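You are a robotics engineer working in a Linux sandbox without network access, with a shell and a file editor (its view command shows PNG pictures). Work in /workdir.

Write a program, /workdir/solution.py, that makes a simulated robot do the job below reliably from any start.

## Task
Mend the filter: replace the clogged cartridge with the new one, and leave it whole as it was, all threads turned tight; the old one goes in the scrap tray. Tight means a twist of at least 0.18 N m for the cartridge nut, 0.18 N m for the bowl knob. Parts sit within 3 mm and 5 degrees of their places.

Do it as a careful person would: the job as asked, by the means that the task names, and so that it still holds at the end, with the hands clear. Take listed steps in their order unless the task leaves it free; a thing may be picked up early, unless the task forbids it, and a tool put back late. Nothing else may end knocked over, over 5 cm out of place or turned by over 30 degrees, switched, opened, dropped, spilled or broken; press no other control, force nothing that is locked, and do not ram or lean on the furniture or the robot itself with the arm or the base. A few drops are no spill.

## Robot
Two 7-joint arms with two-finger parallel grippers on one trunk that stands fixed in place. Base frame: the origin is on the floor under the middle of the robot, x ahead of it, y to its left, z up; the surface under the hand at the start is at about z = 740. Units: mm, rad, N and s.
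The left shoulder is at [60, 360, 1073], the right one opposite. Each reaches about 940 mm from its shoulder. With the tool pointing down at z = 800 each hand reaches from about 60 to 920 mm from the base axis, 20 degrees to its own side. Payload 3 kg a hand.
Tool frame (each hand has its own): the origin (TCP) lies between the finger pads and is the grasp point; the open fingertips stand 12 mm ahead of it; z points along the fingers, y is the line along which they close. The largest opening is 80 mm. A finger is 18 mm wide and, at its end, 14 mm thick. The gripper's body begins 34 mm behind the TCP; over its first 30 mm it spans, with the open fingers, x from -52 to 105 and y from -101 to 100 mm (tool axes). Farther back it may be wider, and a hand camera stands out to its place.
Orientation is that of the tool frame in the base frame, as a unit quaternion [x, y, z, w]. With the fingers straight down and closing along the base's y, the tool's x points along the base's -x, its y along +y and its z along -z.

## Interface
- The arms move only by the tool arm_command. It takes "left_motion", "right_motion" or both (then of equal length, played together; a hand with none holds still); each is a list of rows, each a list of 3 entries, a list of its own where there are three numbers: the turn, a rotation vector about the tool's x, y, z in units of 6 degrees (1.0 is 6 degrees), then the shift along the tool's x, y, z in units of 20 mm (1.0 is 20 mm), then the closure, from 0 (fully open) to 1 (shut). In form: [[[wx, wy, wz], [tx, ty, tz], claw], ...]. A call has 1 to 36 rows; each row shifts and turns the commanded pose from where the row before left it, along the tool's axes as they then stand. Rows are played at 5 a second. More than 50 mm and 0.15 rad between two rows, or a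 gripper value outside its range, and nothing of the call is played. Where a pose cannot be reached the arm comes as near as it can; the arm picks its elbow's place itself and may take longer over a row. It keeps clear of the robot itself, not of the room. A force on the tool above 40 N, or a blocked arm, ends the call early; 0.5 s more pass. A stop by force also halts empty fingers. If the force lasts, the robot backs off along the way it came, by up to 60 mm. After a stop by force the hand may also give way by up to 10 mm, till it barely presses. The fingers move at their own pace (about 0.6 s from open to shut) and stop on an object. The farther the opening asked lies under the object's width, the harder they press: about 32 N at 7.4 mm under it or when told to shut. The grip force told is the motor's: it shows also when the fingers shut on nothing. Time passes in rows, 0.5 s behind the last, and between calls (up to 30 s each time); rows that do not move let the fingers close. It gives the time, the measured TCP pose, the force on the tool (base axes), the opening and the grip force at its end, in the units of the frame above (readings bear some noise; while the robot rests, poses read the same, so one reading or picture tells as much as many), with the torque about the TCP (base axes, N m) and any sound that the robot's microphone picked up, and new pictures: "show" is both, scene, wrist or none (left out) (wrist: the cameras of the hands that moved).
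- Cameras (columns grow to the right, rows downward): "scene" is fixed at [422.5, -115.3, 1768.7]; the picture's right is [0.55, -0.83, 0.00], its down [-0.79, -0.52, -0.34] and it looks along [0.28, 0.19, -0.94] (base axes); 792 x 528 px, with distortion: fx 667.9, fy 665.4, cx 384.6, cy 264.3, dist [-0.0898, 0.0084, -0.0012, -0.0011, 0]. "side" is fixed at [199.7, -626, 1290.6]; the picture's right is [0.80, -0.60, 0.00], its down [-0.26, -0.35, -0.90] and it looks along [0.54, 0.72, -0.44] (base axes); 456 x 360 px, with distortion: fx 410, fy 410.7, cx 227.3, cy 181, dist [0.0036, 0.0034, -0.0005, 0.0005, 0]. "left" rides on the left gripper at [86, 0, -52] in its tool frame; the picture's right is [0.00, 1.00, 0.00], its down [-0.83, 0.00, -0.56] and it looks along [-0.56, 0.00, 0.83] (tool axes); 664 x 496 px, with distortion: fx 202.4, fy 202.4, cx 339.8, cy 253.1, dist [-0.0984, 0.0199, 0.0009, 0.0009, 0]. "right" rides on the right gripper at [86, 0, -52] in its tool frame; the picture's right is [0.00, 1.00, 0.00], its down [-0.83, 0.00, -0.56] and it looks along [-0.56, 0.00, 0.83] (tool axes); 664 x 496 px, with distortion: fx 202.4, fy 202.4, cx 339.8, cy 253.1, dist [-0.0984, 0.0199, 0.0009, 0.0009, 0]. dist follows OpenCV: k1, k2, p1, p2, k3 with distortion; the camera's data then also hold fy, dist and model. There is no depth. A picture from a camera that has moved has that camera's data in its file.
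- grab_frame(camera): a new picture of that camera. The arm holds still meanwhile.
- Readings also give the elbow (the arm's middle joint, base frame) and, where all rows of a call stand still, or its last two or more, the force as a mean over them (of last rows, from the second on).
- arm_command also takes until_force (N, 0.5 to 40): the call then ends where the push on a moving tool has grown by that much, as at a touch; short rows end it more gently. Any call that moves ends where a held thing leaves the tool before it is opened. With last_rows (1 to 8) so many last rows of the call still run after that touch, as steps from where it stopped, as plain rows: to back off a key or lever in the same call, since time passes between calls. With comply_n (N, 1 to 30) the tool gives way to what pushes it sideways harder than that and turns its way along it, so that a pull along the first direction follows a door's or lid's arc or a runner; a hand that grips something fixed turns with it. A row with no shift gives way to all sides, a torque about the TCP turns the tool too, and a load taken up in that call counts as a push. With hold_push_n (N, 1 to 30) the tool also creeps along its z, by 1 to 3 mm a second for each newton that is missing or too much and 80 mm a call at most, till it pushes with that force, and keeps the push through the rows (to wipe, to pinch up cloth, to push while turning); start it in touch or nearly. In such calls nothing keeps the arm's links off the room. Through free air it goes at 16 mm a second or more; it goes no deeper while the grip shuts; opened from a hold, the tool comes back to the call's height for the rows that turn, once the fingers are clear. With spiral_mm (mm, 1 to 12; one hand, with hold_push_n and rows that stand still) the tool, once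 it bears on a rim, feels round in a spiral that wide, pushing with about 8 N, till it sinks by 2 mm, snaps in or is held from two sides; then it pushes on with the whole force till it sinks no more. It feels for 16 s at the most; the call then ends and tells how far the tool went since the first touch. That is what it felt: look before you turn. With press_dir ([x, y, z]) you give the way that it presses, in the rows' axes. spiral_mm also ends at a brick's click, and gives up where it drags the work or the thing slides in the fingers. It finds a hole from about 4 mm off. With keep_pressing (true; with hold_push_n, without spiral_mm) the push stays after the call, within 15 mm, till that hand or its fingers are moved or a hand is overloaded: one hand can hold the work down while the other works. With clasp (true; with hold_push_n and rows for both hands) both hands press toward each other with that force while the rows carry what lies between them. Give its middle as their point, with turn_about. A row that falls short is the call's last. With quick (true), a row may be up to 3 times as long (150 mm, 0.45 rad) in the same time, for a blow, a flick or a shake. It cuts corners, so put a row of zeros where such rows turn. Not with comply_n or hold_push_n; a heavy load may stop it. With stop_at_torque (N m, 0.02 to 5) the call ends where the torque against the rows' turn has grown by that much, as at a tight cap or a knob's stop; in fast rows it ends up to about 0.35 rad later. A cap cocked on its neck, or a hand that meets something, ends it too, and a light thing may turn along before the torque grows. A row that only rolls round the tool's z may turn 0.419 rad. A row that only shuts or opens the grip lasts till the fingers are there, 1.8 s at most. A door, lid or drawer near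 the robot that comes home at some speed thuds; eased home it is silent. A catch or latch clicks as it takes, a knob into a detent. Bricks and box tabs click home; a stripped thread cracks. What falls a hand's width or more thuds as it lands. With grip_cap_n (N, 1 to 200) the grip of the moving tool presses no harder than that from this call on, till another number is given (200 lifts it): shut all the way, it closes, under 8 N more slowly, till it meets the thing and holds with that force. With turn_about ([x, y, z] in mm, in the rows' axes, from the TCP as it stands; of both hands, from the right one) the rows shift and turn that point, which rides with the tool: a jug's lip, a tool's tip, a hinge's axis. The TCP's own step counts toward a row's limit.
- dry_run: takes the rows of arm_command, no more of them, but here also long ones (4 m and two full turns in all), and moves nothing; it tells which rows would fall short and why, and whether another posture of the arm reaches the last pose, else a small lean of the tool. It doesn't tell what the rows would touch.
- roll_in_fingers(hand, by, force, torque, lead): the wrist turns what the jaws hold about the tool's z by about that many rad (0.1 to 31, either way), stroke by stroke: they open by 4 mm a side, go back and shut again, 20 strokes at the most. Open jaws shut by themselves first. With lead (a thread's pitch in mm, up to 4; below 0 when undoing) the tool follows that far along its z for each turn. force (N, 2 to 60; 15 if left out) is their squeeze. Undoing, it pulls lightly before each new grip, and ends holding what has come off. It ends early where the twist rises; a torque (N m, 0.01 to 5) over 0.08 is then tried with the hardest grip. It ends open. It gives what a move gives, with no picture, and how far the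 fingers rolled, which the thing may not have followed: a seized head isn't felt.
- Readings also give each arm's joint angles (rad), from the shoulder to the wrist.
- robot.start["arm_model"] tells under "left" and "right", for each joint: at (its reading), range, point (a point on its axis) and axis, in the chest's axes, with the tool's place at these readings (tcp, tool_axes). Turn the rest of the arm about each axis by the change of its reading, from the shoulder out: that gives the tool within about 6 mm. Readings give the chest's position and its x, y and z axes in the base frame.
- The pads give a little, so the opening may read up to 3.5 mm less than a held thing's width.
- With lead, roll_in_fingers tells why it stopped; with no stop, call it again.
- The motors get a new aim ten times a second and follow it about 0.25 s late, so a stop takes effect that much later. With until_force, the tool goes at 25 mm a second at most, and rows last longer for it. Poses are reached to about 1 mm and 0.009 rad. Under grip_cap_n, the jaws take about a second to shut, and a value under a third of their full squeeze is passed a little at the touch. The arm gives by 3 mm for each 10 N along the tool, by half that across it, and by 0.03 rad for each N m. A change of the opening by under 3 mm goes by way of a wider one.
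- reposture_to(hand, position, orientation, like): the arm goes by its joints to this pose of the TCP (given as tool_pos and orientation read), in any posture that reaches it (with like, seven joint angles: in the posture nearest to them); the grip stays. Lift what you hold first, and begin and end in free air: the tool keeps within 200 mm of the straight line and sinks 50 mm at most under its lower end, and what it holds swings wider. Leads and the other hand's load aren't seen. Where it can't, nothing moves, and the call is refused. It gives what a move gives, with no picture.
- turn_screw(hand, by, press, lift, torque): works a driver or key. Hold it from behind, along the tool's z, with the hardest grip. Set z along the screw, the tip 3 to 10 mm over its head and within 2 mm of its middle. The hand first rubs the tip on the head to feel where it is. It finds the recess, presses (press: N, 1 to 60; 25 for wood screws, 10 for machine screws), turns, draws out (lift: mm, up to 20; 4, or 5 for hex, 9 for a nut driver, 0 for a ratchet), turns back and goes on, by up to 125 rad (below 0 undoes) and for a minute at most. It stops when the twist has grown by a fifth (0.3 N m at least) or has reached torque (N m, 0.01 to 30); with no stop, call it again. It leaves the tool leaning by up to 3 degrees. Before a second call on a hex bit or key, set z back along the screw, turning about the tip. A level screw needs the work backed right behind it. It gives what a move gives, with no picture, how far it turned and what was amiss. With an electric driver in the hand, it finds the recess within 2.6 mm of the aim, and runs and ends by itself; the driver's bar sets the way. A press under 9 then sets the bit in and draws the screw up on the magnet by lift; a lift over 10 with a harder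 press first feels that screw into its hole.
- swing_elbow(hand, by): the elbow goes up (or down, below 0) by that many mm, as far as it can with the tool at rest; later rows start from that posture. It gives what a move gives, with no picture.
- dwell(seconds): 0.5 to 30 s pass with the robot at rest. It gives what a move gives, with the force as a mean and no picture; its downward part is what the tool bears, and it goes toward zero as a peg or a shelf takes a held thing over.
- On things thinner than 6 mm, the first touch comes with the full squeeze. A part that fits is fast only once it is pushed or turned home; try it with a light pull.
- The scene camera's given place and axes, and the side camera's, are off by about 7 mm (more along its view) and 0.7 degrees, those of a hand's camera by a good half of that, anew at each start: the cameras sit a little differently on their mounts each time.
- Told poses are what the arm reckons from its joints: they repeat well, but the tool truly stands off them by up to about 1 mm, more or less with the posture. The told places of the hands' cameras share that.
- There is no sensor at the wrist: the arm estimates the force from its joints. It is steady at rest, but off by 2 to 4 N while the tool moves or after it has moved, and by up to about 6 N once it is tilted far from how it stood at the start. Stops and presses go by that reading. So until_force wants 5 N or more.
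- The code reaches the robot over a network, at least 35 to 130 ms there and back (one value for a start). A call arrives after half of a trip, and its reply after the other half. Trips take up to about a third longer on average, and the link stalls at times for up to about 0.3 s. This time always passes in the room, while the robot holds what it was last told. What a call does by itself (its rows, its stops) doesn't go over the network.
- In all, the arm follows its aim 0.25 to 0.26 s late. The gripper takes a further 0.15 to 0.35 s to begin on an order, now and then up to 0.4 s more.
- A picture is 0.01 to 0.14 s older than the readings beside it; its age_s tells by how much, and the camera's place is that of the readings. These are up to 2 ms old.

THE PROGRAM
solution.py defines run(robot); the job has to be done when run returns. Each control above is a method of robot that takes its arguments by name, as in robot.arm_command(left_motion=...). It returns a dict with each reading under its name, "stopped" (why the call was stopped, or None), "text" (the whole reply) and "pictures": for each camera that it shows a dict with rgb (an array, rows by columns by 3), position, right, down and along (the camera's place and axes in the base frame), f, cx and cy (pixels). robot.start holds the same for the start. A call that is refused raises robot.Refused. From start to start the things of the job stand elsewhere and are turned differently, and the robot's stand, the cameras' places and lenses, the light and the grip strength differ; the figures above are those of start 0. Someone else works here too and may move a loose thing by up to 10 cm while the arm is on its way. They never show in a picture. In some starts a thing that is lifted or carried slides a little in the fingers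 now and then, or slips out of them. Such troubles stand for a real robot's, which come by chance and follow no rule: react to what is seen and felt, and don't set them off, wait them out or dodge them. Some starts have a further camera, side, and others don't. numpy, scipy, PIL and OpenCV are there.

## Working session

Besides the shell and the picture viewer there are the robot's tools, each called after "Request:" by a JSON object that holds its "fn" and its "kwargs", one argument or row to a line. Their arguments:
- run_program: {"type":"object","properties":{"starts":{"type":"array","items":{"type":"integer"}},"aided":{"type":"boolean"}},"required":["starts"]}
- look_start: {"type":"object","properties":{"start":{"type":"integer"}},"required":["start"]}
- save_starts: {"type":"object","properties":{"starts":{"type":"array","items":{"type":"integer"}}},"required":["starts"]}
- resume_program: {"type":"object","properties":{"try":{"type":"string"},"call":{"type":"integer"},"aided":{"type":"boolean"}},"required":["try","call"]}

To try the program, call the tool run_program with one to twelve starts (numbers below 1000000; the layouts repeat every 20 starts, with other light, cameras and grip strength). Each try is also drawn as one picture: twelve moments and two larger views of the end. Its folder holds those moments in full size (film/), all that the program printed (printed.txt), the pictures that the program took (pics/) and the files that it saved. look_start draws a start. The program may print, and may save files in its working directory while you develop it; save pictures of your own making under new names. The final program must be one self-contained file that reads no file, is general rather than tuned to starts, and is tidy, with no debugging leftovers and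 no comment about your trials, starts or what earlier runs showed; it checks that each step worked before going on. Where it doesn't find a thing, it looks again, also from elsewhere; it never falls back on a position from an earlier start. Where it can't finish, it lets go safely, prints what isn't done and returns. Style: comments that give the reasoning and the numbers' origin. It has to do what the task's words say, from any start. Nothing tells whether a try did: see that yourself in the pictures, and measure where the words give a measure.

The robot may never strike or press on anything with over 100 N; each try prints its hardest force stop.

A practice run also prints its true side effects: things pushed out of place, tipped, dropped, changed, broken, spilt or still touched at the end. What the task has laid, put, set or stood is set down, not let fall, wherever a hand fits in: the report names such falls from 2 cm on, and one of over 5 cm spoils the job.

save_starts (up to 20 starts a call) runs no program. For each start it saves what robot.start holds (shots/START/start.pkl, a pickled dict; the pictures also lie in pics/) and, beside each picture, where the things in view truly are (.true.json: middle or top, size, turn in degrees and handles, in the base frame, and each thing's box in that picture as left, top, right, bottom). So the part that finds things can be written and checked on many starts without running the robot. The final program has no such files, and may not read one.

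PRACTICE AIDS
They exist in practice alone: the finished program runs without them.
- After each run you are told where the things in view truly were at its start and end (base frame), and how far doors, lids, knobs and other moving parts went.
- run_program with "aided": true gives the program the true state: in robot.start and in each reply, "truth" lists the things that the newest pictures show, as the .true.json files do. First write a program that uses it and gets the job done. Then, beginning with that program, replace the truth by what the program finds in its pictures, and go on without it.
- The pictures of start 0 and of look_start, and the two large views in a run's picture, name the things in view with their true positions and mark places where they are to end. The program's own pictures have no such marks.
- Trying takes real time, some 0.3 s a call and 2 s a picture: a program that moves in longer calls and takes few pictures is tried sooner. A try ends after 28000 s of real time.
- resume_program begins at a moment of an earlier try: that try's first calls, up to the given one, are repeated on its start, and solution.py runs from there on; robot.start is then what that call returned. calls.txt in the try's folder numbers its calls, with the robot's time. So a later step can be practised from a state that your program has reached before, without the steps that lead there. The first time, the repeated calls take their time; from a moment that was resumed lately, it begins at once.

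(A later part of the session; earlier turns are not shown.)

View /workdir/v/a.png

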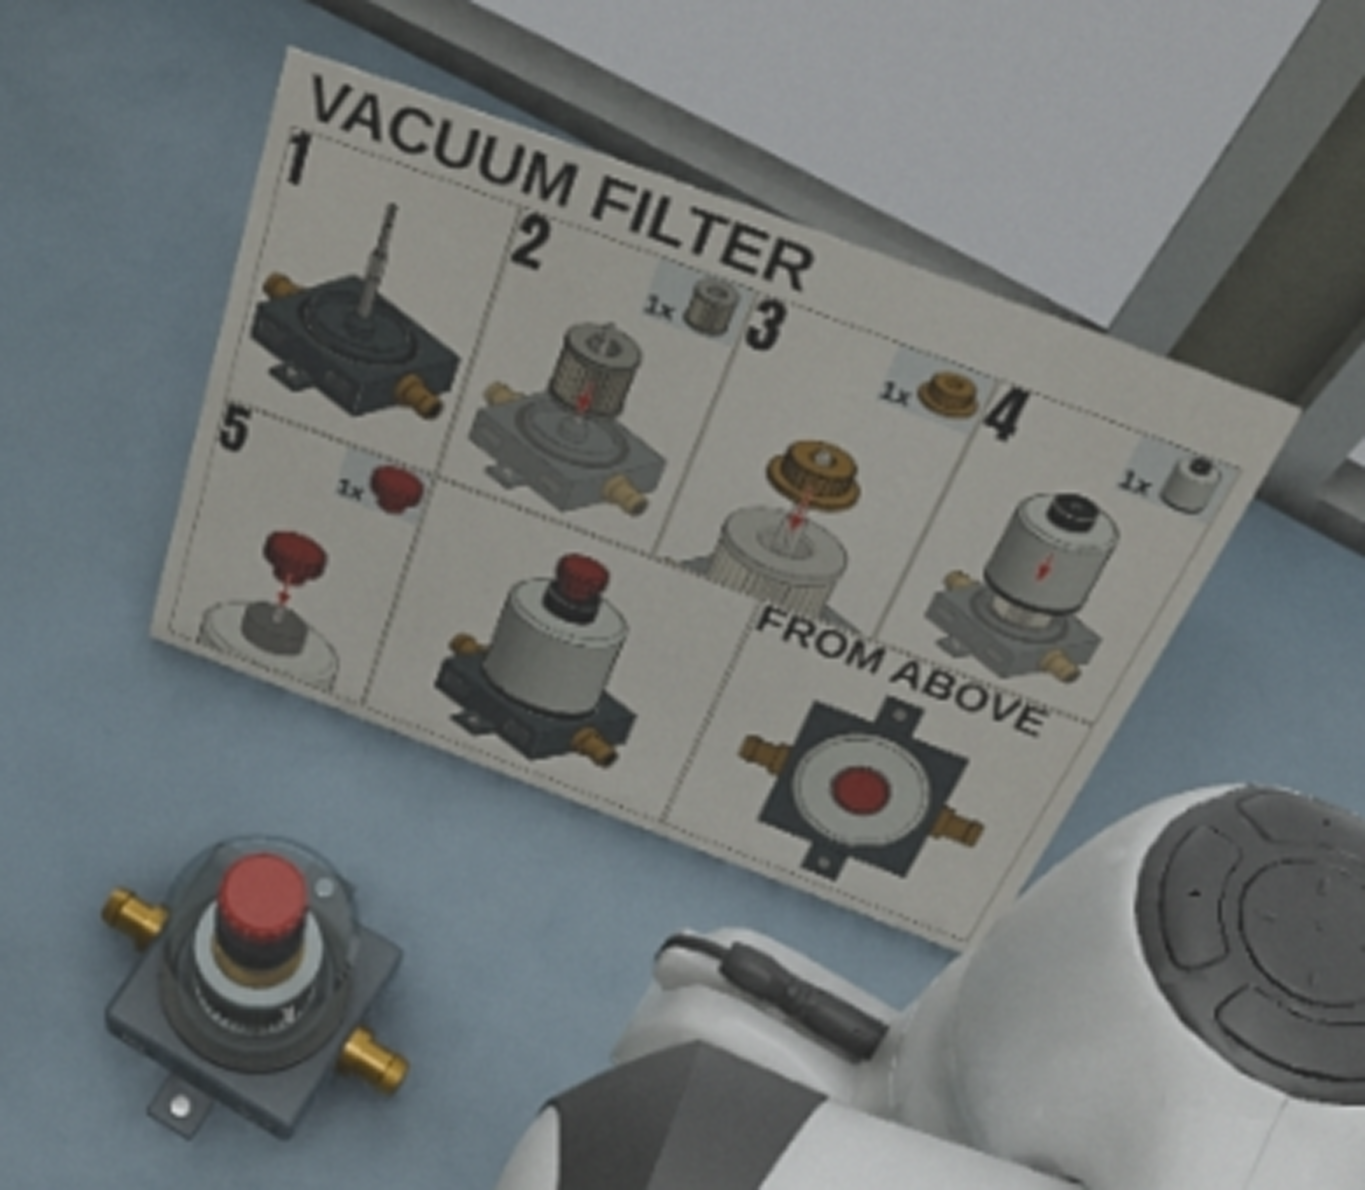

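View /workdir/v/scene0.png

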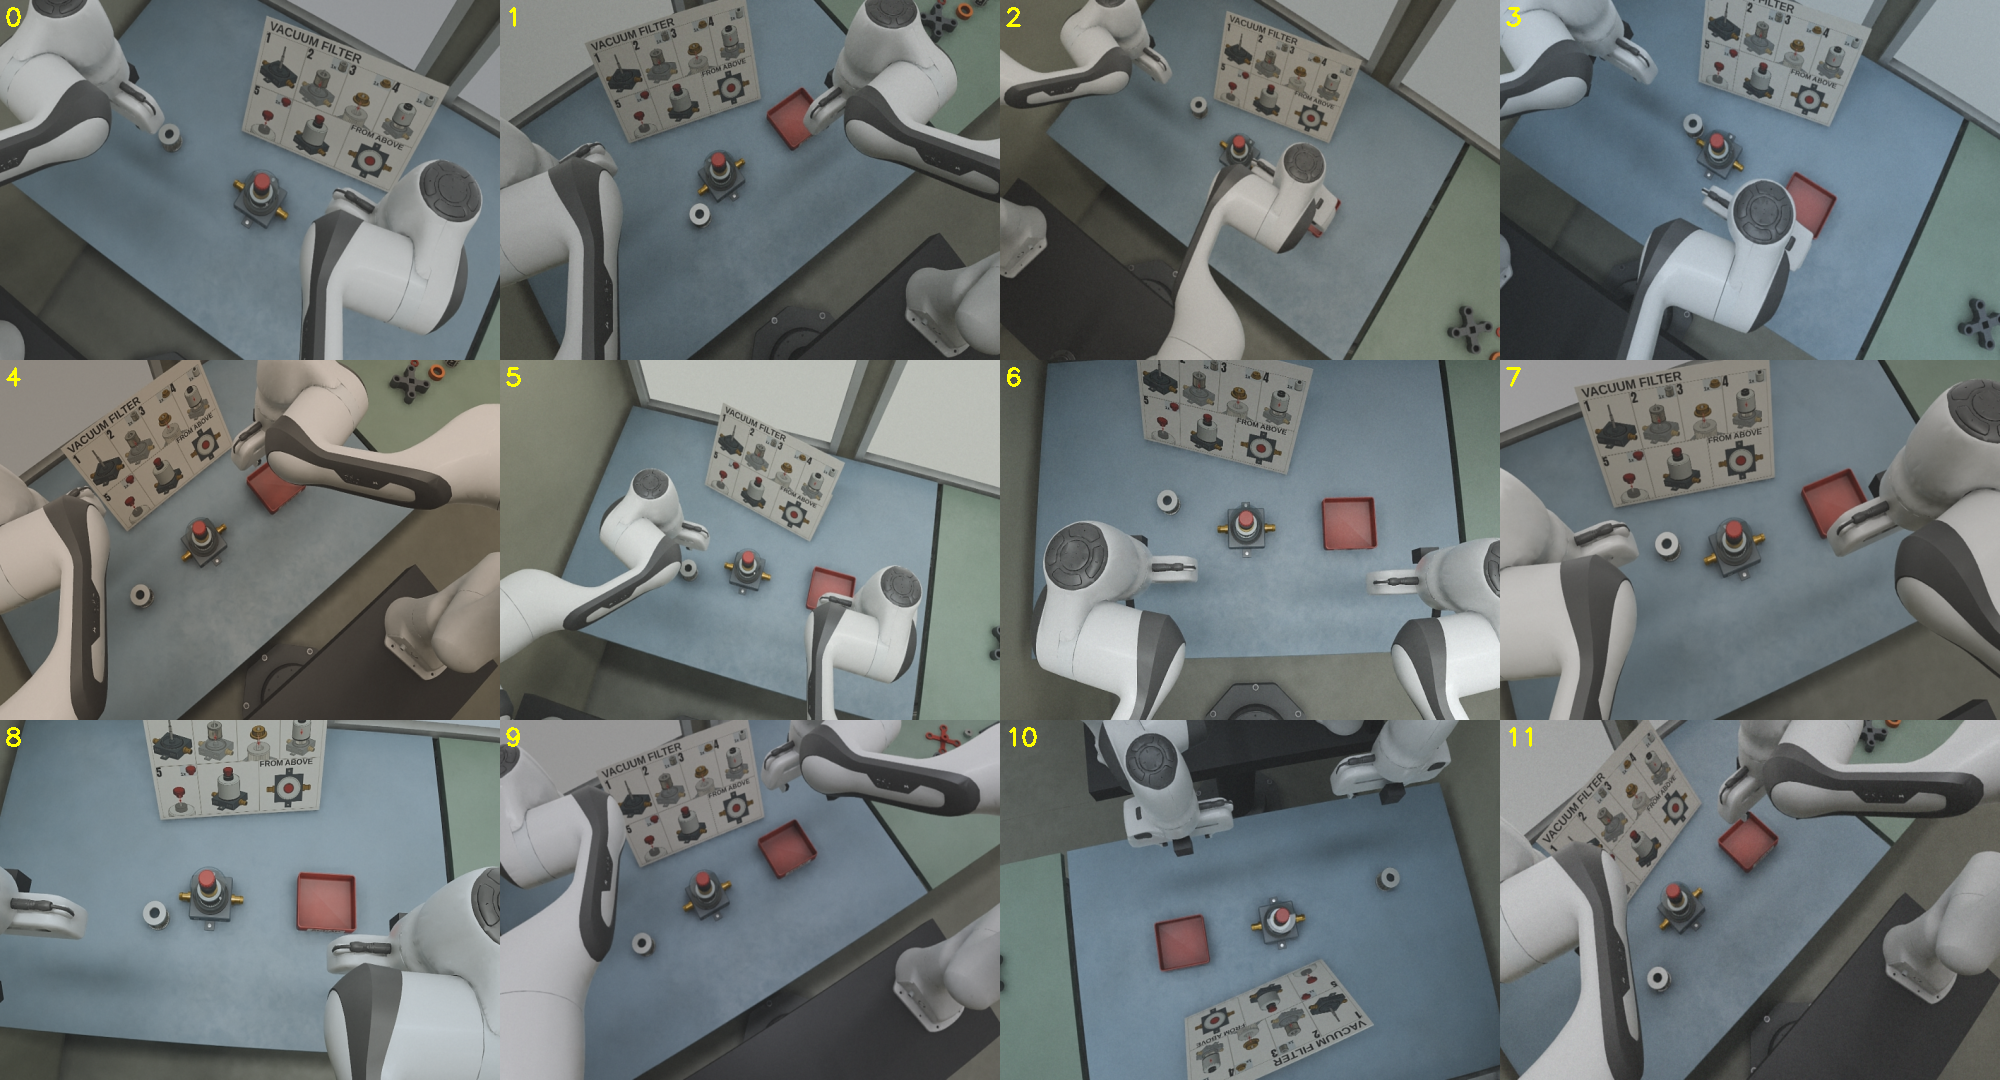

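View /workdir/v/scene1.png

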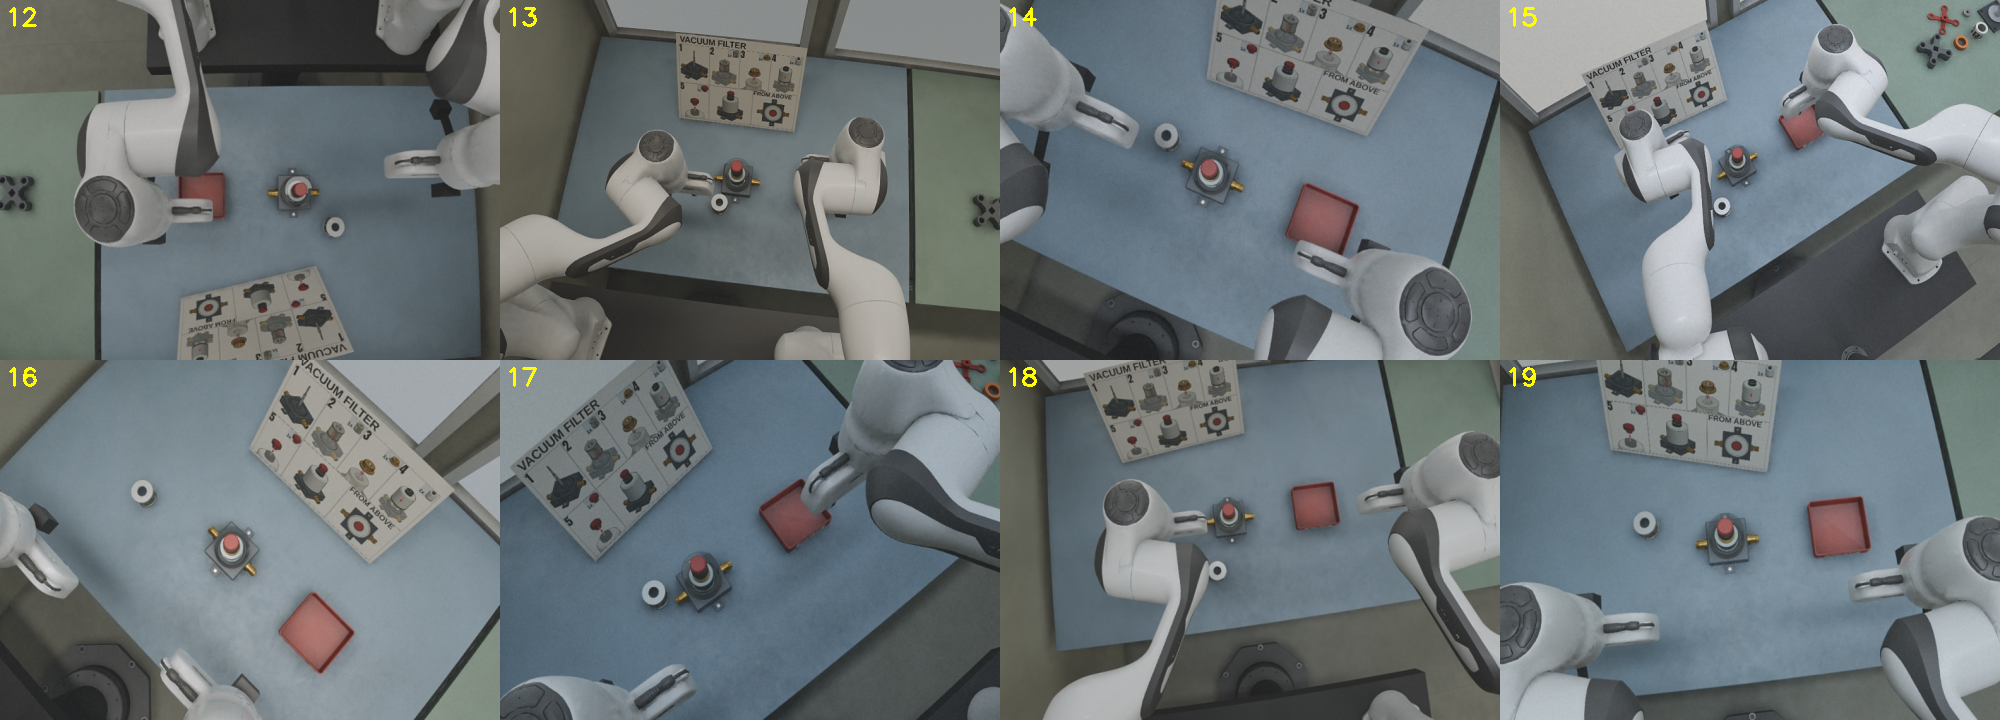

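```bash
cd /workdir; cat > lib0.py <<'E'
import numpy as np, cv2, pickle, math
from scipy.spatial.transform import Rotation as Rot
DOWN=np.diag([-1.,1.,-1.])
def down(yaw): return Rot.from_euler('z',yaw).as_matrix()@DOWN
LOG=[]
class Arm:
    def __init__(s,robot,side):
        s.r=robot; s.side=side; s.st=robot.start
        s.claw=1.0 if s.st[side+'_grasp_force']>3 else 1-s.st[side+'_opening']/80
    @property
    def p(s): return np.array(s.st[s.side+'_tool_pos'],float)
    @property
    def R(s): return Rot.from_quat(s.st[s.side+'_orientation']).as_matrix()
    @property
    def yaw(s):
        M=s.R@DOWN; return math.atan2(M[1,0],M[0,0])
    def rep(s,tag,full=False):
        g=lambda k:s.st[s.side+'_'+k]
        rv=Rot.from_matrix(s.R@DOWN).as_euler('xyz')
        print(f"[{s.st['clock']}] {tag}: p",g('tool_pos'),'rpy',np.round(rv,3).tolist(),'F',g('wrist_force'),'M',g('moment'),'open',g('opening'),g('grasp_force'),'q7',g('joint angles')[6],'stop',s.st['stopped'])
        ex=[l for l in s.st['text'].split('\n') if not l.startswith(('left_','right_','chest','clock','truth'))]
        if ex: print('      >',' | '.join(ex)[:900])
    def rows(s,rows,tag='',**k):
        s.st=s.r.arm_command(**{s.side+'_motion':rows},**k); s.rep(tag); return s.st
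    def move(s,p=None,R=None,claw=None,step=40,rstep=0.14,tag='move',hold=0,**k):
        if claw is not None: s.claw=claw
        p0,R0=s.p,s.R
        p=p0 if p is None else np.array(p,float); R=R0 if R is None else R
        rv=Rot.from_matrix(R0.T@R).as_rotvec()
        n=max(1,math.ceil(np.linalg.norm(p-p0)/step),math.ceil(np.linalg.norm(rv)/rstep))
        rows=[]
        for i in range(n):
            Ri=R0@Rot.from_rotvec(rv*i/n).as_matrix()
            rows.append([(rv/n/math.radians(6)).tolist(),(Ri.T@(p-p0)/n/20).tolist(),s.claw])
        rows+=[[[0,0,0],[0,0,0],s.claw]]*hold
        for i in range(0,len(rows),36):
            s.rows(rows[i:i+36],tag+str(np.round(p,1).tolist()),**k)
            if s.st['stopped']: break
        return s.st
    def grip(s,claw,n=1,**k):
        s.claw=claw
        return s.rows([[[0,0,0],[0,0,0],claw]]*n,'grip',**k)
    def roll(s,**k):
        s.st=s.r.roll_in_fingers(hand=s.side,**k); s.rep('roll'+str(k))
        s.claw=1.0 if s.st[s.side+'_grasp_force']>3 else 1-s.st[s.side+'_opening']/80
        return s.st
    def snap(s,name,cam=None):
        cam=cam or s.side
        o=s.r.grab_frame(camera=cam)
        d=dict(pic=o['pictures'][cam],p=s.p,R=s.R,truth=o.get('truth'),opening=s.st[s.side+'_opening'])
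        pickle.dump(d,open(name+'.pkl','wb'))
        print('snap',name,[ (t['name'],t.get('centre'),t.get('yaw'),t.get('tilt')) for t in (o.get('truth') or []) if isinstance(t,dict) and 'tray' not in t['name'] and 'leaf' not in t['name']])
        return o
E
cat > e1.py <<'E'
def run(robot):
    print(robot.start.get('truth'))
    a=Arm(robot,'right'); l=Arm(robot,'left')
    l.move([450,480,1100])
    X,Y=700,20
    a.move([X,Y,1000],down(0))
    o=a.snap('a0'); print(o.keys(), o['text'])
    for i,y in enumerate([0,1.4,0,-1.4]):
        a.move([X,Y,920],down(y))
        a.snap(f'b{i}')
    # level view
    a.move([X-120,Y,950],down(0))
    a.move([X-70,Y,900],Rot.from_euler('y',-0.7).as_matrix()@DOWN)
    a.snap('c0')
    a.move([X-120,Y,950],down(0))
    a.move([X,Y,930],down(0))
    a.move([X,Y,884],down(0),step=15)
    a.snap('d0')
    a.grip(1,3)
    a.snap('d1')
    a.snap('d2','side')
    a.roll(by=-6.28,force=30,torque=0.6,lead=-1.5)
    a.snap('e0')
    a.roll(by=-31,force=15,lead=-1.5)
    a.snap('e1')
E
cat lib0.py e1.py > solution.py
```

```text
(no output)
```

Request:
{"fn": "run_program", "kwargs": {
  "starts": [0],
  "aided": true
}}

```text
start 0: the program ran to its end; ended at 117 s after 25 calls; force stops 0; side effects: none; picture: runs/002_start0/film.png
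truly, at the start (base frame, mm): new cartridge middle [702.0, 300.0, 766.0], turned 88.0 degrees; filter bowl middle [700.0, 20.0, 818.0], turned -90.0 degrees; cartridge nut middle [700.0, 20.0, 830.0], turned -90.0 degrees; bowl knob middle [700.0, 20.0, 879.0], turned -90.0 degrees; clogged cartridge middle [700.0, 20.0, 796.0], turned -90.0 degrees; scrap tray top [705.0, -260.0, 744.0], turned -90.0 degrees; scrap tray middle [705.0, -260.0, 757.0], turned -90.0 degrees; filter leaflet middle [957.0, -31.0, 873.0], turned -80.0 degrees
truly, at the end (base frame, mm): new cartridge middle [702.0, 300.0, 766.0], turned 88.0 degrees; filter bowl middle [700.0, 20.0, 818.0], turned -90.0 degrees; cartridge nut middle [700.0, 20.0, 830.0], turned -90.0 degrees; bowl knob middle [700.0, 20.0, 882.0], turned -30.0 degrees; clogged cartridge middle [700.0, 20.0, 796.0], turned -90.0 degrees; scrap tray top [705.0, -260.0, 744.0], turned -90.0 degrees; filter leaflet middle [957.0, -31.0, 873.0], turned -80.0 degrees; scrap tray middle [705.0, -260.0, 757.0], turned -90.0 degrees
joints allow a turn about the tool's z of: [1.571, -4.712]
[21.9] move[700.0, 20.0, 930.0]: p [700.8, 19.1, 929.9] rpy [0.006, 0.006, 0.0] F [0.2, 0.3, 0.5] M [-0.01, 0.02, -0.08] open 79.9 0.1 q7 0.583 stop None
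      > right joints allow a turn about the tool's z of: [1.571, -4.538]
[23.3] move[700.0, 20.0, 884.0]: p [700.4, 20.9, 883.9] rpy [-0.002, -0.004, 0.0] F [-0.3, -0.7, -0.3] M [0.15, -0.05, -0.03] open 79.9 0.0 q7 0.595 stop None
      > right joints allow a turn about the tool's z of: [1.745, -4.538]
snap d0 [('new cartridge', [702.0, 300.0, 766.0], 88.0, 0), ('filter bowl', [700.0, 20.0, 818.0], -90.0, 0), ('cartridge nut', [700.0, 20.0, 830.0], -90.0, 0), ('bowl knob', [700.0, 20.0, 879.0], -90.0, 0), ('clogged cartridge', [700.0, 20.0, 796.0], -90.0, 0)]
[25.3] grip: p [700.5, 20.2, 883.9] rpy [-0.004, -0.004, 0.0] F [0.5, -2.2, -0.8] M [0.08, 0.03, -0.16] open 33.2 32.1 q7 0.595 stop None
      > right joints allow a turn about the tool's z of: [1.745, -4.538]
snap d1 [('new cartridge', [702.0, 300.0, 766.0], 88.0, 0), ('filter bowl', [700.0, 20.0, 818.0], -90.0, 0), ('cartridge nut', [700.0, 20.0, 830.0], -90.0, 0), ('bowl knob', [700.0, 20.0, 879.0], -90.0, 0), ('clogged cartridge', [700.0, 20.0, 796.0], -90.0, 0)]
snap d2 [('new cartridge', [702.0, 300.0, 766.0], 88.0, 0), ('filter bowl', [700.0, 20.0, 818.0], -90.0, 0), ('cartridge nut', [700.0, 20.0, 830.0], -90.0, 0), ('bowl knob', [700.0, 20.0, 879.0], -90.0, 0), ('clogged cartridge', [700.0, 20.0, 796.0], -90.0, 0)]
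[50.1] roll{'by': -6.28, 'force': 30, 'torque': 0.6, 'lead': -1.5}: p [700.6, 20.4, 884.8] rpy [-0.014, 0.018, -3.136] F [0.4, -1.3, 0.6] M [0.25, 0.01, -0.08] open 51.2 0.0 q7 -2.356 stop None
      > fingers rolled: -6.283 | strokes: 3
snap e0 [('new cartridge', [702.0, 300.0, 766.0], 88.0, 0), ('filter bowl', [700.0, 20.0, 818.0], -90.0, 0), ('cartridge nut', [700.0, 20.0, 830.0], -90.0, 0), ('bowl knob', [700.0, 20.0, 880.0], -90.0, 0), ('clogged cartridge', [700.0, 20.0, 796.0], -90.0, 0)]
[116.6] roll{'by': -31, 'force': 15, 'lead': -1.5}: p [700.1, 20.3, 888.1] rpy [-0.006, 0.017, -2.08] F [0.2, 0.4, -1.9] M [0.15, -0.12, -0.01] open 51.2 0.1 q7 -3.382 stop None
      > fingers rolled: -13.614 | strokes: 5
snap e1 [('new cartridge', [702.0, 300.0, 766.0], 88.0, 0), ('filter bowl', [700.0, 20.0, 818.0], -90.0, 0), ('cartridge nut', [700.0, 20.0, 830.0], -90.0, 0), ('bowl knob', [700.0, 20.0, 882.0], -30.0, 0), ('clogged cartridge', [700.0, 20.0, 796.0], -90.0, 0)]
```

```bash
cd /workdir; ls runs runs/002_start0 runs/002_start0/pics; head -c 7000 runs/002_start0/printed.txt; cat > mont.py <<'E'
import sys,pickle,cv2,numpy as np
# usage: mont.py dir out cols scale names...
d,out,cols,sc=sys.argv[1],sys.argv[2],int(sys.argv[3]),float(sys.argv[4])
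ims=[]
crop=None
for n in sys.argv[5:]:
    if n.startswith('crop='): crop=eval(n[5:]); continue
    im=pickle.load(open(f'{d}/{n}.pkl','rb'))['pic']['rgb'][:,:,::-1] if not n.endswith('.png') else cv2.imread(f'{d}/{n}')
    im=cv2.resize(im,(664,496))
    if crop: im=im[crop[1]:crop[3],crop[0]:crop[2]]
    im=cv2.resize(im,None,fx=sc,fy=sc,interpolation=cv2.INTER_CUBIC if sc>1 else cv2.INTER_AREA)
    cv2.putText(im,n,(5,20),0,0.6,(0,255,255),1); ims.append(im)
while len(ims)%cols: ims.append(ims[0]*0)
cv2.imwrite(out,np.vstack([np.hstack(ims[i:i+cols]) for i in range(0,len(ims),cols)]))
E
python3 mont.py runs/002_start0 v/a.png 3 1.6 'crop=(180,80,500,430)' b0 b1 c0 d0 d1 e1
```

```text
runs:
002_start0

runs/002_start0:
a0.pkl
b0.pkl
b1.pkl
b2.pkl
b3.pkl
c0.pkl
calls.txt
d0.pkl
d1.pkl
d2.pkl
e0.pkl
e1.pkl
film
film.png
pics
printed.txt
solution.py

runs/002_start0/pics:
000_left.json
000_left.png
000_right.json
000_right.png
000_scene.json
000_scene.png
000_side.json
000_side.png
003_right.json
003_right.png
006_right.json
006_right.png
008_right.json
008_right.png
011_right.json
011_right.png
013_right.json
013_right.png
017_right.json
017_right.png
022_right.json
022_right.png
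024_right.json
024_right.png
025_side.json
025_side.png
028_right.json
028_right.png
031_right.json
031_right.png
[{'name': 'new cartridge', 'centre': [702.0, 300.0, 766.0], 'size': [55.0, 55.0, 52.0], 'yaw': 88.0, 'tilt': 0, 'foot_top_z': [740.0, 792.0]}, {'name': 'filter bowl', 'centre': [700.0, 20.0, 818.0], 'size': [85.0, 85.0, 96.0], 'yaw': -90.0, 'tilt': 0, 'foot_top_z': [770.0, 866.0]}, {'name': 'cartridge nut', 'centre': [700.0, 20.0, 830.0], 'size': [40.0, 40.0, 16.0], 'yaw': -90.0, 'tilt': 0, 'foot_top_z': [822.0, 838.0]}, {'name': 'bowl knob', 'centre': [700.0, 20.0, 879.0], 'size': [34.0, 34.0, 26.0], 'yaw': -90.0, 'tilt': 0, 'foot_top_z': [866.0, 892.0]}, {'name': 'clogged cartridge', 'centre': [700.0, 20.0, 796.0], 'size': [55.0, 55.0, 52.0], 'yaw': -90.0, 'tilt': 0, 'foot_top_z': [770.0, 822.0]}, {'name': 'scrap tray', 'top': [705.0, -260.0, 744.0], 'size': [130.0, 120.0], 'yaw': -90.0}, {'name': 'scrap tray', 'centre': [705.0, -260.0, 757.0], 'size': [140.0, 130.0, 35.0], 'yaw': -90.0, 'tilt': 0, 'foot_top_z': [740.0, 775.0]}, {'name': 'filter leaflet', 'centre': [957.0, -31.0, 873.0], 'size': [420.0, 193.0, 265.0], 'yaw': -80.0, 'tilt': 0, 'foot_top_z': [740.0, 1005.0]}]
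[2.0] move[450.0, 480.0, 1100.0]: p [449.7, 479.6, 1099.8] rpy [-0.002, -0.002, 0.0] F [-0.6, -1.9, 1.3] M [0.32, -0.16, 0.03] open 79.9 0.0 q7 -0.22 stop None
      > left joints allow a turn about the tool's z of: [4.189, -2.443]
[4.1] move[700.0, 20.0, 1000.0]: p [700.3, 18.9, 1000.9] rpy [-0.002, 0.0, 0.0] F [-0.2, -0.1, 0.5] M [0.03, -0.1, -0.2] open 79.9 0.0 q7 0.588 stop None
      > right joints allow a turn about the tool's z of: [1.571, -4.538]
snap a0 [('new cartridge', [702.0, 300.0, 766.0], 88.0, 0), ('filter bowl', [700.0, 20.0, 818.0], -90.0, 0), ('cartridge nut', [700.0, 20.0, 830.0], -90.0, 0), ('bowl knob', [700.0, 20.0, 879.0], -90.0, 0), ('clogged cartridge', [700.0, 20.0, 796.0], -90.0, 0)]
dict_keys(['stopped', 'text', 'taken', 'truth', 'pictures']) taken
[5.5] move[700.0, 20.0, 920.0]: p [699.8, 20.3, 919.8] rpy [0.0, -0.002, 0.0] F [0.4, 0.4, -0.8] M [-0.05, 0.04, -0.14] open 79.9 0.0 q7 0.595 stop None
      > right joints allow a turn about the tool's z of: [1.571, -4.538]
snap b0 [('new cartridge', [702.0, 300.0, 766.0], 88.0, 0), ('filter bowl', [700.0, 20.0, 818.0], -90.0, 0), ('cartridge nut', [700.0, 20.0, 830.0], -90.0, 0), ('bowl knob', [700.0, 20.0, 879.0], -90.0, 0), ('clogged cartridge', [700.0, 20.0, 796.0], -90.0, 0)]
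[8.4] move[700.0, 20.0, 920.0]: p [699.7, 20.5, 919.3] rpy [0.001, 0.002, 1.407] F [1.6, -0.5, -0.5] M [0.15, 0.23, -0.04] open 79.9 0.1 q7 -0.721 stop None
      > right joints allow a turn about the tool's z of: [2.967, -3.142]
snap b1 [('new cartridge', [702.0, 300.0, 766.0], 88.0, 0), ('filter bowl', [700.0, 20.0, 818.0], -90.0, 0), ('cartridge nut', [700.0, 20.0, 830.0], -90.0, 0), ('bowl knob', [700.0, 20.0, 879.0], -90.0, 0), ('clogged cartridge', [700.0, 20.0, 796.0], -90.0, 0)]
[11.4] move[700.0, 20.0, 920.0]: p [699.6, 21.2, 920.3] rpy [0.002, -0.006, -0.014] F [0.1, 0.5, -0.9] M [0.04, 0.07, -0.09] open 79.9 0.1 q7 0.604 stop None
      > right joints allow a turn about the tool's z of: [1.571, -4.538]
snap b2 [('new cartridge', [702.0, 300.0, 766.0], 88.0, 0), ('filter bowl', [700.0, 20.0, 818.0], -90.0, 0), ('cartridge nut', [700.0, 20.0, 830.0], -90.0, 0), ('bowl knob', [700.0, 20.0, 879.0], -90.0, 0), ('clogged cartridge', [700.0, 20.0, 796.0], -90.0, 0)]
[14.2] move[700.0, 20.0, 920.0]: p [700.7, 19.2, 920.8] rpy [-0.004, 0.005, -1.397] F [-0.4, 0.5, -1.6] M [0.11, 0.09, 0.02] open 79.9 0.2 q7 1.885 stop None
      > right joints allow a turn about the tool's z of: [0.175, -5.934]
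snap b3 [('new cartridge', [702.0, 300.0, 766.0], 88.0, 0), ('filter bowl', [700.0, 20.0, 818.0], -90.0, 0), ('cartridge nut', [700.0, 20.0, 830.0], -90.0, 0), ('bowl knob', [700.0, 20.0, 879.0], -90.0, 0), ('clogged cartridge', [700.0, 20.0, 796.0], -90.0, 0)]
[17.0] move[580.0, 20.0, 950.0]: p [579.5, 19.3, 949.9] rpy [-0.002, -0.002, 0.002] F [1.9, 0.6, -1.0] M [0.04, -0.01, -0.12] open 79.9 0.1 q7 0.679 stop None
      > right joints allow a turn about the tool's z of: [1.571, -4.712]
[18.6] move[630.0, 20.0, 900.0]: p [629.7, 19.8, 900.5] rpy [0.007, -0.698, -0.003] F [0.8, -0.9, -1.5] M [0.01, -0.18, 0.24] open 79.9 0.1 q7 1.653 stop None
      > right joints allow a turn about the tool's z of: [2.094, -5.411]
snap c0 [('new cartridge', [702.0, 300.0, 766.0], 88.0, 0), ('filter bowl', [700.0, 20.0, 818.0], -90.0, 0), ('cartridge nut', [700.0, 20.0, 830.0], -90.0, 0), ('bowl knob', [700.0, 20.0, 879.0], -90.0, 0), ('clogged cartridge', [700.0, 20.0, 796.0], -90.0, 0)]
[20.4] move[580.0, 20.0, 950.0]: p [579.4, 21.4, 949.8] rpy [-0.008, 0.002, -0.004] F [0.8, -1.1, -1.2] M [0.12, 0.02, -0.18] open 79.9 0.1 q7 0.7 stop None
      > right joints allow a turn about the tool's z of: [1.571, -4.712]
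[21.9] move[700.0, 20.0, 930.0]: p [700.8, 19.1, 929.9] rpy [0.006, 0.006, 0.0] F [0.2, 0.3, 0.5] M [-0.01, 0.02, -0.08] open 79.9 0.1 q7 0.583 stop None
      > right joints allow a turn about the tool's z of: [1.571, -4.538]
[23.3] move[700.0, 20.0, 884.0]: p [700.4, 20.9, 883.9] rpy [-0.002, -0.004, 0.0] F [-0.3, -0.7, -0.3] M [0.15, -0.05, -0.03] open 79.9 0.0 q7 0.595 stop None
      > right joints allow a turn about the tool's z of: [1.745, -4.538]
snap d0 [('new cartridge', [702.0, 300.0, 766.0], 88.0, 0), ('filter bowl', [700.0, 20.0, 818.0], -90.0, 0), ('cartridge nut', [700.0, 20.0, 830.0], -90.0, 0), ('bowl knob', [700.0, 20.0, 879.0], -90.0, 0), ('clogged cartridge', [700.0, 20.0, 796.0], -90.0, 0)]
[25.3] grip: p [700.5, 20.2, 883.9] rpy [-0.004, -0.004, 0.0] F [0.5, -2.2, -0.8] M [0.08, 0.03, -0.16] open 33.2 32.1 q7 0.595 stop None
      > right joints allow a turn about the tool's z of: [1.745, -4.538]
snap d1 [('new cartridge', [702.0, 300.0, 766.0], 88.0, 0), ('filter bowl', [700.0, 20.0, 818.0], -90.0, 0), ('cartridge nut', [700.0, 20.0, 830.0], -90.0, 0), ('bowl knob', [700.0, 20.0, 879.0], -90.0, 0), ('clogged cartridge', [700.0, 20.0, 796.0], -90.0, 0)]
snap d2 [('new cartridge', [702.0, 300.0, 766.0], 88.0, 0), ('filter bowl', [700.0, 20.0, 818.0], -90.0, 0), ('cartridge nut', [700.0, 20.0, 830.0], -90.0, 0), ('bowl knob', [700.0, 20.0, 879.0], -90.0, 0), ('clogged cartridge', [700.0, 20.0, 796.0], -90.0, 0)]
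[50.1] roll{'by': -6.28, 'force': 30, 'torque': 0.6, 'lead': -1.5}: p [700.6, 20.4, 884.8] rpy [-0.014, 0.018, -3.136] F [0.4, -1.3, 0.6] M [0.25, 0.01, -0.08] open 51.2 0.0 q7 -2.356 stop None
      > fingers rolled: -6.283 | strokes: 3
snap e0 [('new cartridge', [702.0, 300.0, 766.0], 88.0, 0), ('filter bowl', [700.0, 20.0, 818.0], -90.0, 0), ('cartridge nut', [700.0, 20.0, 830.0], -90.0, 0), ('bowl knob', [700.0, 20.0, 880.0], -90.0, 0), ('clogged cartridge', [700.0, 20.0, 796.0], -90.0, 0)]
[116.6] roll{'by': -31, 'force': 15, 'lead': -1.5}: p [700.1, 20.3, 888.1] rpy [-0.006, 0.017, -2.08] F [0.2, 0.4, -1.9] M [0.15, -0.12, -0.01] open 51.2 0.1 q7 -3.382 stop None
      > fingers rolled: -13.614 | strokes: 5
snap e1 [('new car
```

View /workdir/v/a.png

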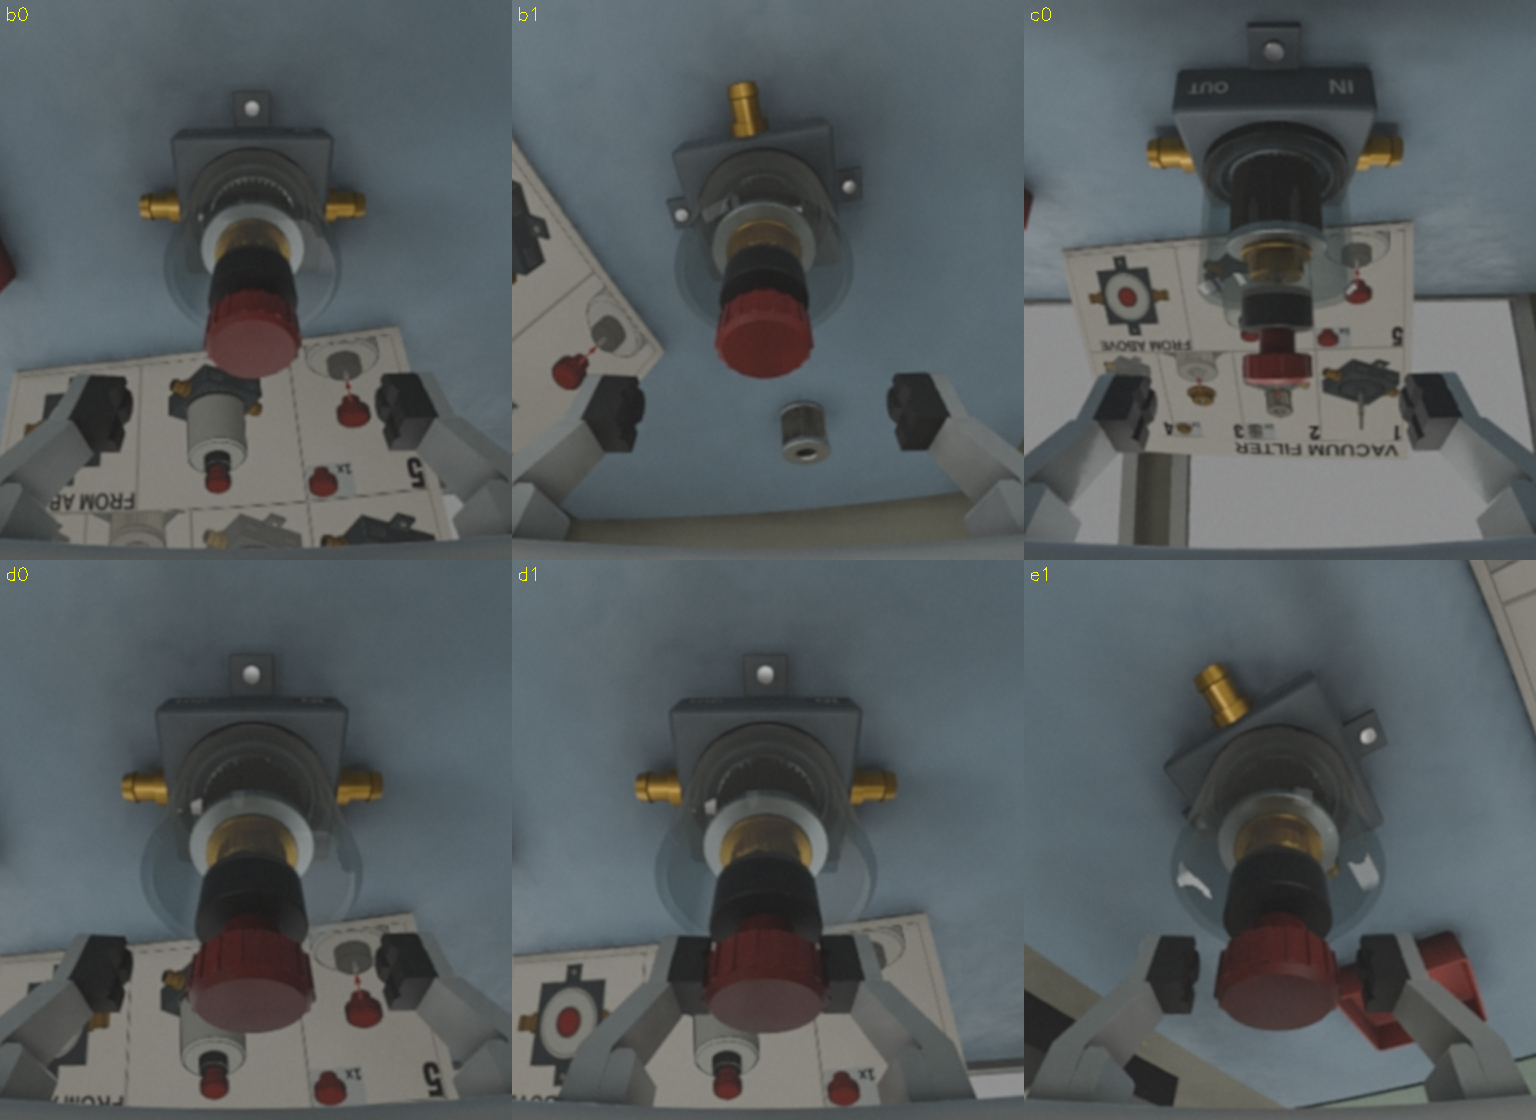

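```bash
cd /workdir; tail -5 runs/002_start0/calls.txt | cut -c1-250; sed -i "s/'chest','clock','truth'/'chest','clock','truth','left joints','right joints'/" lib0.py; cat > e2.py <<'E'
def run(robot):
    a=Arm(robot,'right')
    X,Y=700,20
    for i in range(6):
        a.roll(by=-31,force=25,lead=-1.0)
        a.snap(f'e{i}')
        if a.st['right_grasp_force']>3: break
    a.grip(1)
    a.move(a.p+[0,0,30],step=8)
    a.snap('f0')
    a.move([X,Y,940],down(0))
    a.snap('f1')
    a.move([X-160,Y-200,940],down(0))
    a.move([X-160,Y-200,775],down(0))
    a.move([X-160,Y-200,750],down(0),step=3,until_force=6)
    a.snap('f2')
    a.grip(0.3)
    a.move([X-160,Y-200,800],down(0))
    a.snap('f3')
    a.move([X-160,Y-200,930],down(0))
    a.move([X,Y,930],down(0))
    a.move([X,Y,900],down(0))
    a.snap('g0')
    a.move([X,Y,863],down(0),step=5,until_force=6)
    a.snap('g1')
    a.grip(1)
    a.snap('g2')
E
cat lib0.py e2.py > solution.py
```

```text
21 25.6 s grab_frame
22 50.1 s roll_in_fingers
23 50.2 s grab_frame
24 116.6 s roll_in_fingers
25 116.8 s grab_frame
```

Request:
{"fn": "resume_program", "kwargs": {
  "try": "002_start0",
  "call": 24,
  "aided": true
}}

```text
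start 0: the program ran to its end; ended at 243 s after 26 calls; force stops 0; side effects: vf knob on the floor; picture: runs/003_start0/film.png
truly, at the start (base frame, mm): new cartridge middle [702.0, 300.0, 766.0], turned 88.0 degrees; filter bowl middle [700.0, 20.0, 818.0], turned -90.0 degrees; cartridge nut middle [700.0, 20.0, 830.0], turned -90.0 degrees; bowl knob middle [700.0, 20.0, 879.0], turned -90.0 degrees; clogged cartridge middle [700.0, 20.0, 796.0], turned -90.0 degrees; scrap tray top [705.0, -260.0, 744.0], turned -90.0 degrees; scrap tray middle [705.0, -260.0, 757.0], turned -90.0 degrees; filter leaflet middle [957.0, -31.0, 873.0], turned -80.0 degrees
truly, at the end (base frame, mm): new cartridge middle [702.0, 300.0, 766.0], turned 88.0 degrees; filter bowl middle [700.0, 20.0, 818.0], turned -90.0 degrees; cartridge nut middle [700.0, 20.0, 830.0], turned -90.0 degrees; bowl knob middle [604.0, 605.0, 17.0], turned 81.0 degrees; clogged cartridge middle [700.0, 20.0, 796.0], turned -90.0 degrees; scrap tray top [705.0, -260.0, 744.0], turned -90.0 degrees; scrap tray middle [705.0, -260.0, 757.0], turned -90.0 degrees; filter leaflet middle [957.0, -31.0, 873.0], turned -80.0 degrees
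18.0 mm and 0.14 rad) | heard: thud
snap f3 [('new cartridge', [702.0, 300.0, 766.0], 88.0, 0), ('filter bowl', [700.0, 20.0, 818.0], -90.0, 0), ('cartridge nut', [700.0, 20.0, 830.0], -90.0, 0), ('bowl knob', [437.0, -25.0, 17.0], -159.0, 90), ('clogged cartridge', [700.0, 20.0, 796.0], -90.0, 0)]
[238.4] move[540.0, -180.0, 930.0]: p [640.2, -28.6, 883.2] rpy [0.049, -0.004, -1.455] F [0.0, -0.9, -1.1] M [0.16, 0.03, -0.05] open 55.9 0.1 q7 -3.639 stop None
      > right hand out of reach, approached as far as the arm can: row 1 (row 1: joint 7 at its end (1 is at the shoulder); short by 17.0 mm and 0.14 rad)
[239.3] move[700.0, 20.0, 930.0]: p [640.2, -28.5, 883.2] rpy [0.049, -0.004, -1.455] F [-0.5, -0.9, -1.3] M [0.22, -0.01, -0.02] open 55.9 0.1 q7 -3.639 stop None
      > right hand out of reach, approached as far as the arm can: row 1 (row 1: joint 7 at its end (1 is at the shoulder); short by 8.0 mm and 0.14 rad)
[240.1] move[700.0, 20.0, 900.0]: p [640.2, -28.6, 883.2] rpy [0.049, -0.004, -1.455] F [-0.4, -1.5, -1.1] M [0.23, 0.0, 0.01] open 55.9 0.1 q7 -3.639 stop None
      > right hand out of reach, approached as far as the arm can: row 1 (row 1: joint 7 at its end (1 is at the shoulder); short by 7.0 mm and 0.14 rad)
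snap g0 [('new cartridge', [702.0, 300.0, 766.0], 88.0, 0), ('filter bowl', [700.0, 20.0, 818.0], -90.0, 0), ('cartridge nut', [700.0, 20.0, 830.0], -90.0, 0), ('bowl knob', [586.0, 517.0, 17.0], 79.0, 90), ('clogged cartridge', [700.0, 20.0, 796.0], -90.0, 0)]
[241.1] move[700.0, 20.0, 863.0]: p [640.2, -28.6, 883.2] rpy [0.049, -0.004, -1.455] F [-0.7, -1.2, -1.2] M [0.24, -0.02, 0.01] open 55.9 0.1 q7 -3.639 stop None
      > right hand out of reach, approached as far as the arm can: row 1 (row 1: joint 7 at its end (1 is at the shoulder); short by 5.0 mm and 0.087 rad)
snap g1 [('new cartridge', [702.0, 300.0, 766.0], 88.0, 0), ('filter bowl', [700.0, 20.0, 818.0], -90.0, 0), ('cartridge nut', [700.0, 20.0, 830.0], -90.0, 0), ('bowl knob', [607.0, 625.0, 17.0], 81.0, 90), ('clogged cartridge', [700.0, 20.0, 796.0], -90.0, 0)]
[242.9] grip: p [640.2, -28.5, 883.2] rpy [0.049, -0.004, -1.455] F [-1.1, -1.6, -1.4] M [0.25, -0.08, -0.02] open 0.0 25.5 q7 -3.639 stop None
snap g2 [('new cartridge', [702.0, 300.0, 766.0], 88.0, 0), ('filter bowl', [700.0, 20.0, 818.0], -90.0, 0), ('cartridge nut', [700.0, 20.0, 830.0], -90.0, 0), ('bowl knob', [604.0, 605.0, 17.0], 81.0, 90), ('clogged cartridge', [700.0, 20.0, 796.0], -90.0, 0)]
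```

```bash
cd /workdir; grep -v '^snap' runs/003_start0/printed.txt | head -24 | cut -c1-260; grep '^snap' runs/003_start0/printed.txt | grep -o "^snap [a-z0-9]*\|'bowl knob[^)]*" | paste - - | head -5; cat runs/003_start0/calls.txt | sed -n 22,34p
```

```text
[179.5] roll{'by': -31, 'force': 25, 'lead': -1.0}: p [700.3, 19.9, 890.0] rpy [-0.006, 0.013, -2.077] F [-0.8, 0.4, -1.4] M [0.06, -0.03, -0.05] open 51.0 0.0 q7 -3.391 stop None
      > fingers rolled: -12.566 | strokes: 5
[212.3] roll{'by': -31, 'force': 25, 'lead': -1.0}: p [699.9, 20.1, 896.7] rpy [-0.007, 0.009, -2.08] F [0.8, -1.1, -2.9] M [0.31, 0.06, -0.1] open 32.9 24.1 q7 -3.391 stop it has come off its thread and is still held
      > fingers rolled: -6.283 | strokes: 3 | stopped: it has come off its thread and is still held
[213.3] grip: p [699.9, 20.1, 896.6] rpy [-0.007, 0.009, -2.08] F [1.3, -0.8, -2.5] M [0.28, 0.14, -0.06] open 32.8 31.4 q7 -3.391 stop None
[214.7] move[699.9, 20.1, 926.6]: p [699.7, 20.3, 926.7] rpy [-0.007, 0.009, -2.08] F [1.1, -1.0, -1.9] M [0.2, 0.15, 0.06] open 32.8 31.9 q7 -3.402 stop None
[216.5] move[700.0, 20.0, 940.0]: p [700.0, 19.9, 929.5] rpy [-0.007, 0.004, -1.626] F [0.1, -1.6, -0.6] M [0.33, -0.04, -0.15] open 32.8 31.9 q7 -3.644 stop None
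      > right hand out of reach, approached as far as the arm can: row 4 (row 4: joint 7 at its end (1 is at the shoulder); short by 1.0 mm and 0.105 rad)
[217.5] move[540.0, -180.0, 940.0]: p [699.7, 18.4, 929.7] rpy [-0.003, 0.008, -1.619] F [1.6, -1.0, 0.1] M [0.27, 0.04, -0.16] open 32.8 31.8 q7 -3.643 stop None
      > right hand out of reach, approached as far as the arm can: row 1 (row 1: joint 7 at its end (1 is at the shoulder); short by 20.0 mm and 0.122 rad)
[218.3] move[540.0, -180.0, 775.0]: p [698.3, 17.7, 928.8] rpy [-0.003, 0.008, -1.61] F [1.4, -0.3, -1.1] M [0.03, 0.09, -0.19] open 32.8 31.6 q7 -3.644 stop None
      > right hand out of reach, approached as far as the arm can: row 1 (row 1: joint 7 at its end (1 is at the shoulder); short by 23.0 mm and 0.122 rad)
[226.2] move[540.0, -180.0, 750.0]: p [672.5, -10.3, 908.5] rpy [0.02, 0.008, -1.537] F [2.0, 0.9, -1.0] M [0.0, 0.13, -0.11] open 32.8 31.1 q7 -3.641 stop None
[231.6] move[540.0, -180.0, 750.0]: p [654.2, -26.9, 893.0] rpy [0.033, 0.003, -1.493] F [0.7, 0.3, -0.4] M [0.15, 0.12, -0.18] open 32.8 31.4 q7 -3.643 stop None
      > right hand out of reach, approached as far as the arm can: row 24 (row 24: joint 7 at its end (1 is at the shoulder); short by 3.0 mm and 0.035 rad)
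[235.1] move[540.0, -180.0, 750.0]: p [640.2, -28.6, 883.1] rpy [0.049, -0.004, -1.455] F [0.1, -0.7, -1.1] M [0.11, 0.01, 0.0] open 32.8 32.4 q7 -3.639 stop None
      > right hand out of reach, approached as far as the arm can: row 14 (row 14: joint 7 at its end (1 is at the shoulder); short by 4.0 mm and 0.035 rad)
[236.6] grip: p [640.2, -28.5, 883.2] rpy [0.049, -0.004, -1.455] F [-0.1, -0.8, -1.0] M [0.14, 0.01, -0.03] open 55.9 0.1 q7 -3.639 stop None
      > heard: thud
[237.4] move[540.0, -180.0, 800.0]: p [640.2, -28.6, 883.2] rpy [0.049, -0.004, -1.455] F [0.1, -1.0, -1.2] M [0.2, 0.04, -0.04] open 55.9 0.0 q7 -3.639 stop None
      > right hand out of reach, approached as far as the arm can: row 1 (row 1: joint 7 at its end (1 is at the shoulder); short by 18.0 mm and 0.14 rad) | heard: thud
[238.4] move[540.0, -180.0, 930.0]: p [640.2, -28.6, 883.2] rpy [0.049, -0.004, -1.455] F [0.0, -0.9, -1.1] M [0.16, 0.03, -0.05] open 55.9 0.1 q7 -3.639 stop None
      > right hand out of reach, approached as far as the arm can: row 1 (row 1: joint 7 at its end (1 is at the shoulder); short by 17.0 mm and 0.14 rad)
[239.3] move[700.0, 20.0, 930.0]: p [640.2, -28.5, 883.2] rpy [0.049, -0.004, -1.455] F [-0.5, -0.9, -1.3] M [0.22, -0.01, -0.02] open 55.9 0.1 q7 -3.639 stop None
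snap e0	'bowl knob', [700.0, 20.0, 884.0], -31.0, 0
snap e1	'bowl knob', [700.0, 20.0, 891.0], -31.0, 1
snap f0	'bowl knob', [699.0, 20.0, 921.0], -31.0, 1
snap f1	'bowl knob', [700.0, 21.0, 923.0], -5.0, 1
snap f2	'bowl knob', [640.0, -28.0, 877.0], 4.0, 3
22 50.1 s roll_in_fingers
23 50.2 s grab_frame
24 116.6 s roll_in_fingers
25 179.5 s roll_in_fingers
26 179.7 s grab_frame
27 212.3 s roll_in_fingers
28 212.4 s grab_frame
29 213.3 s arm_command
30 214.7 s arm_command
31 214.8 s grab_frame
32 216.5 s arm_command
33 216.6 s grab_frame
34 217.5 s arm_command
```

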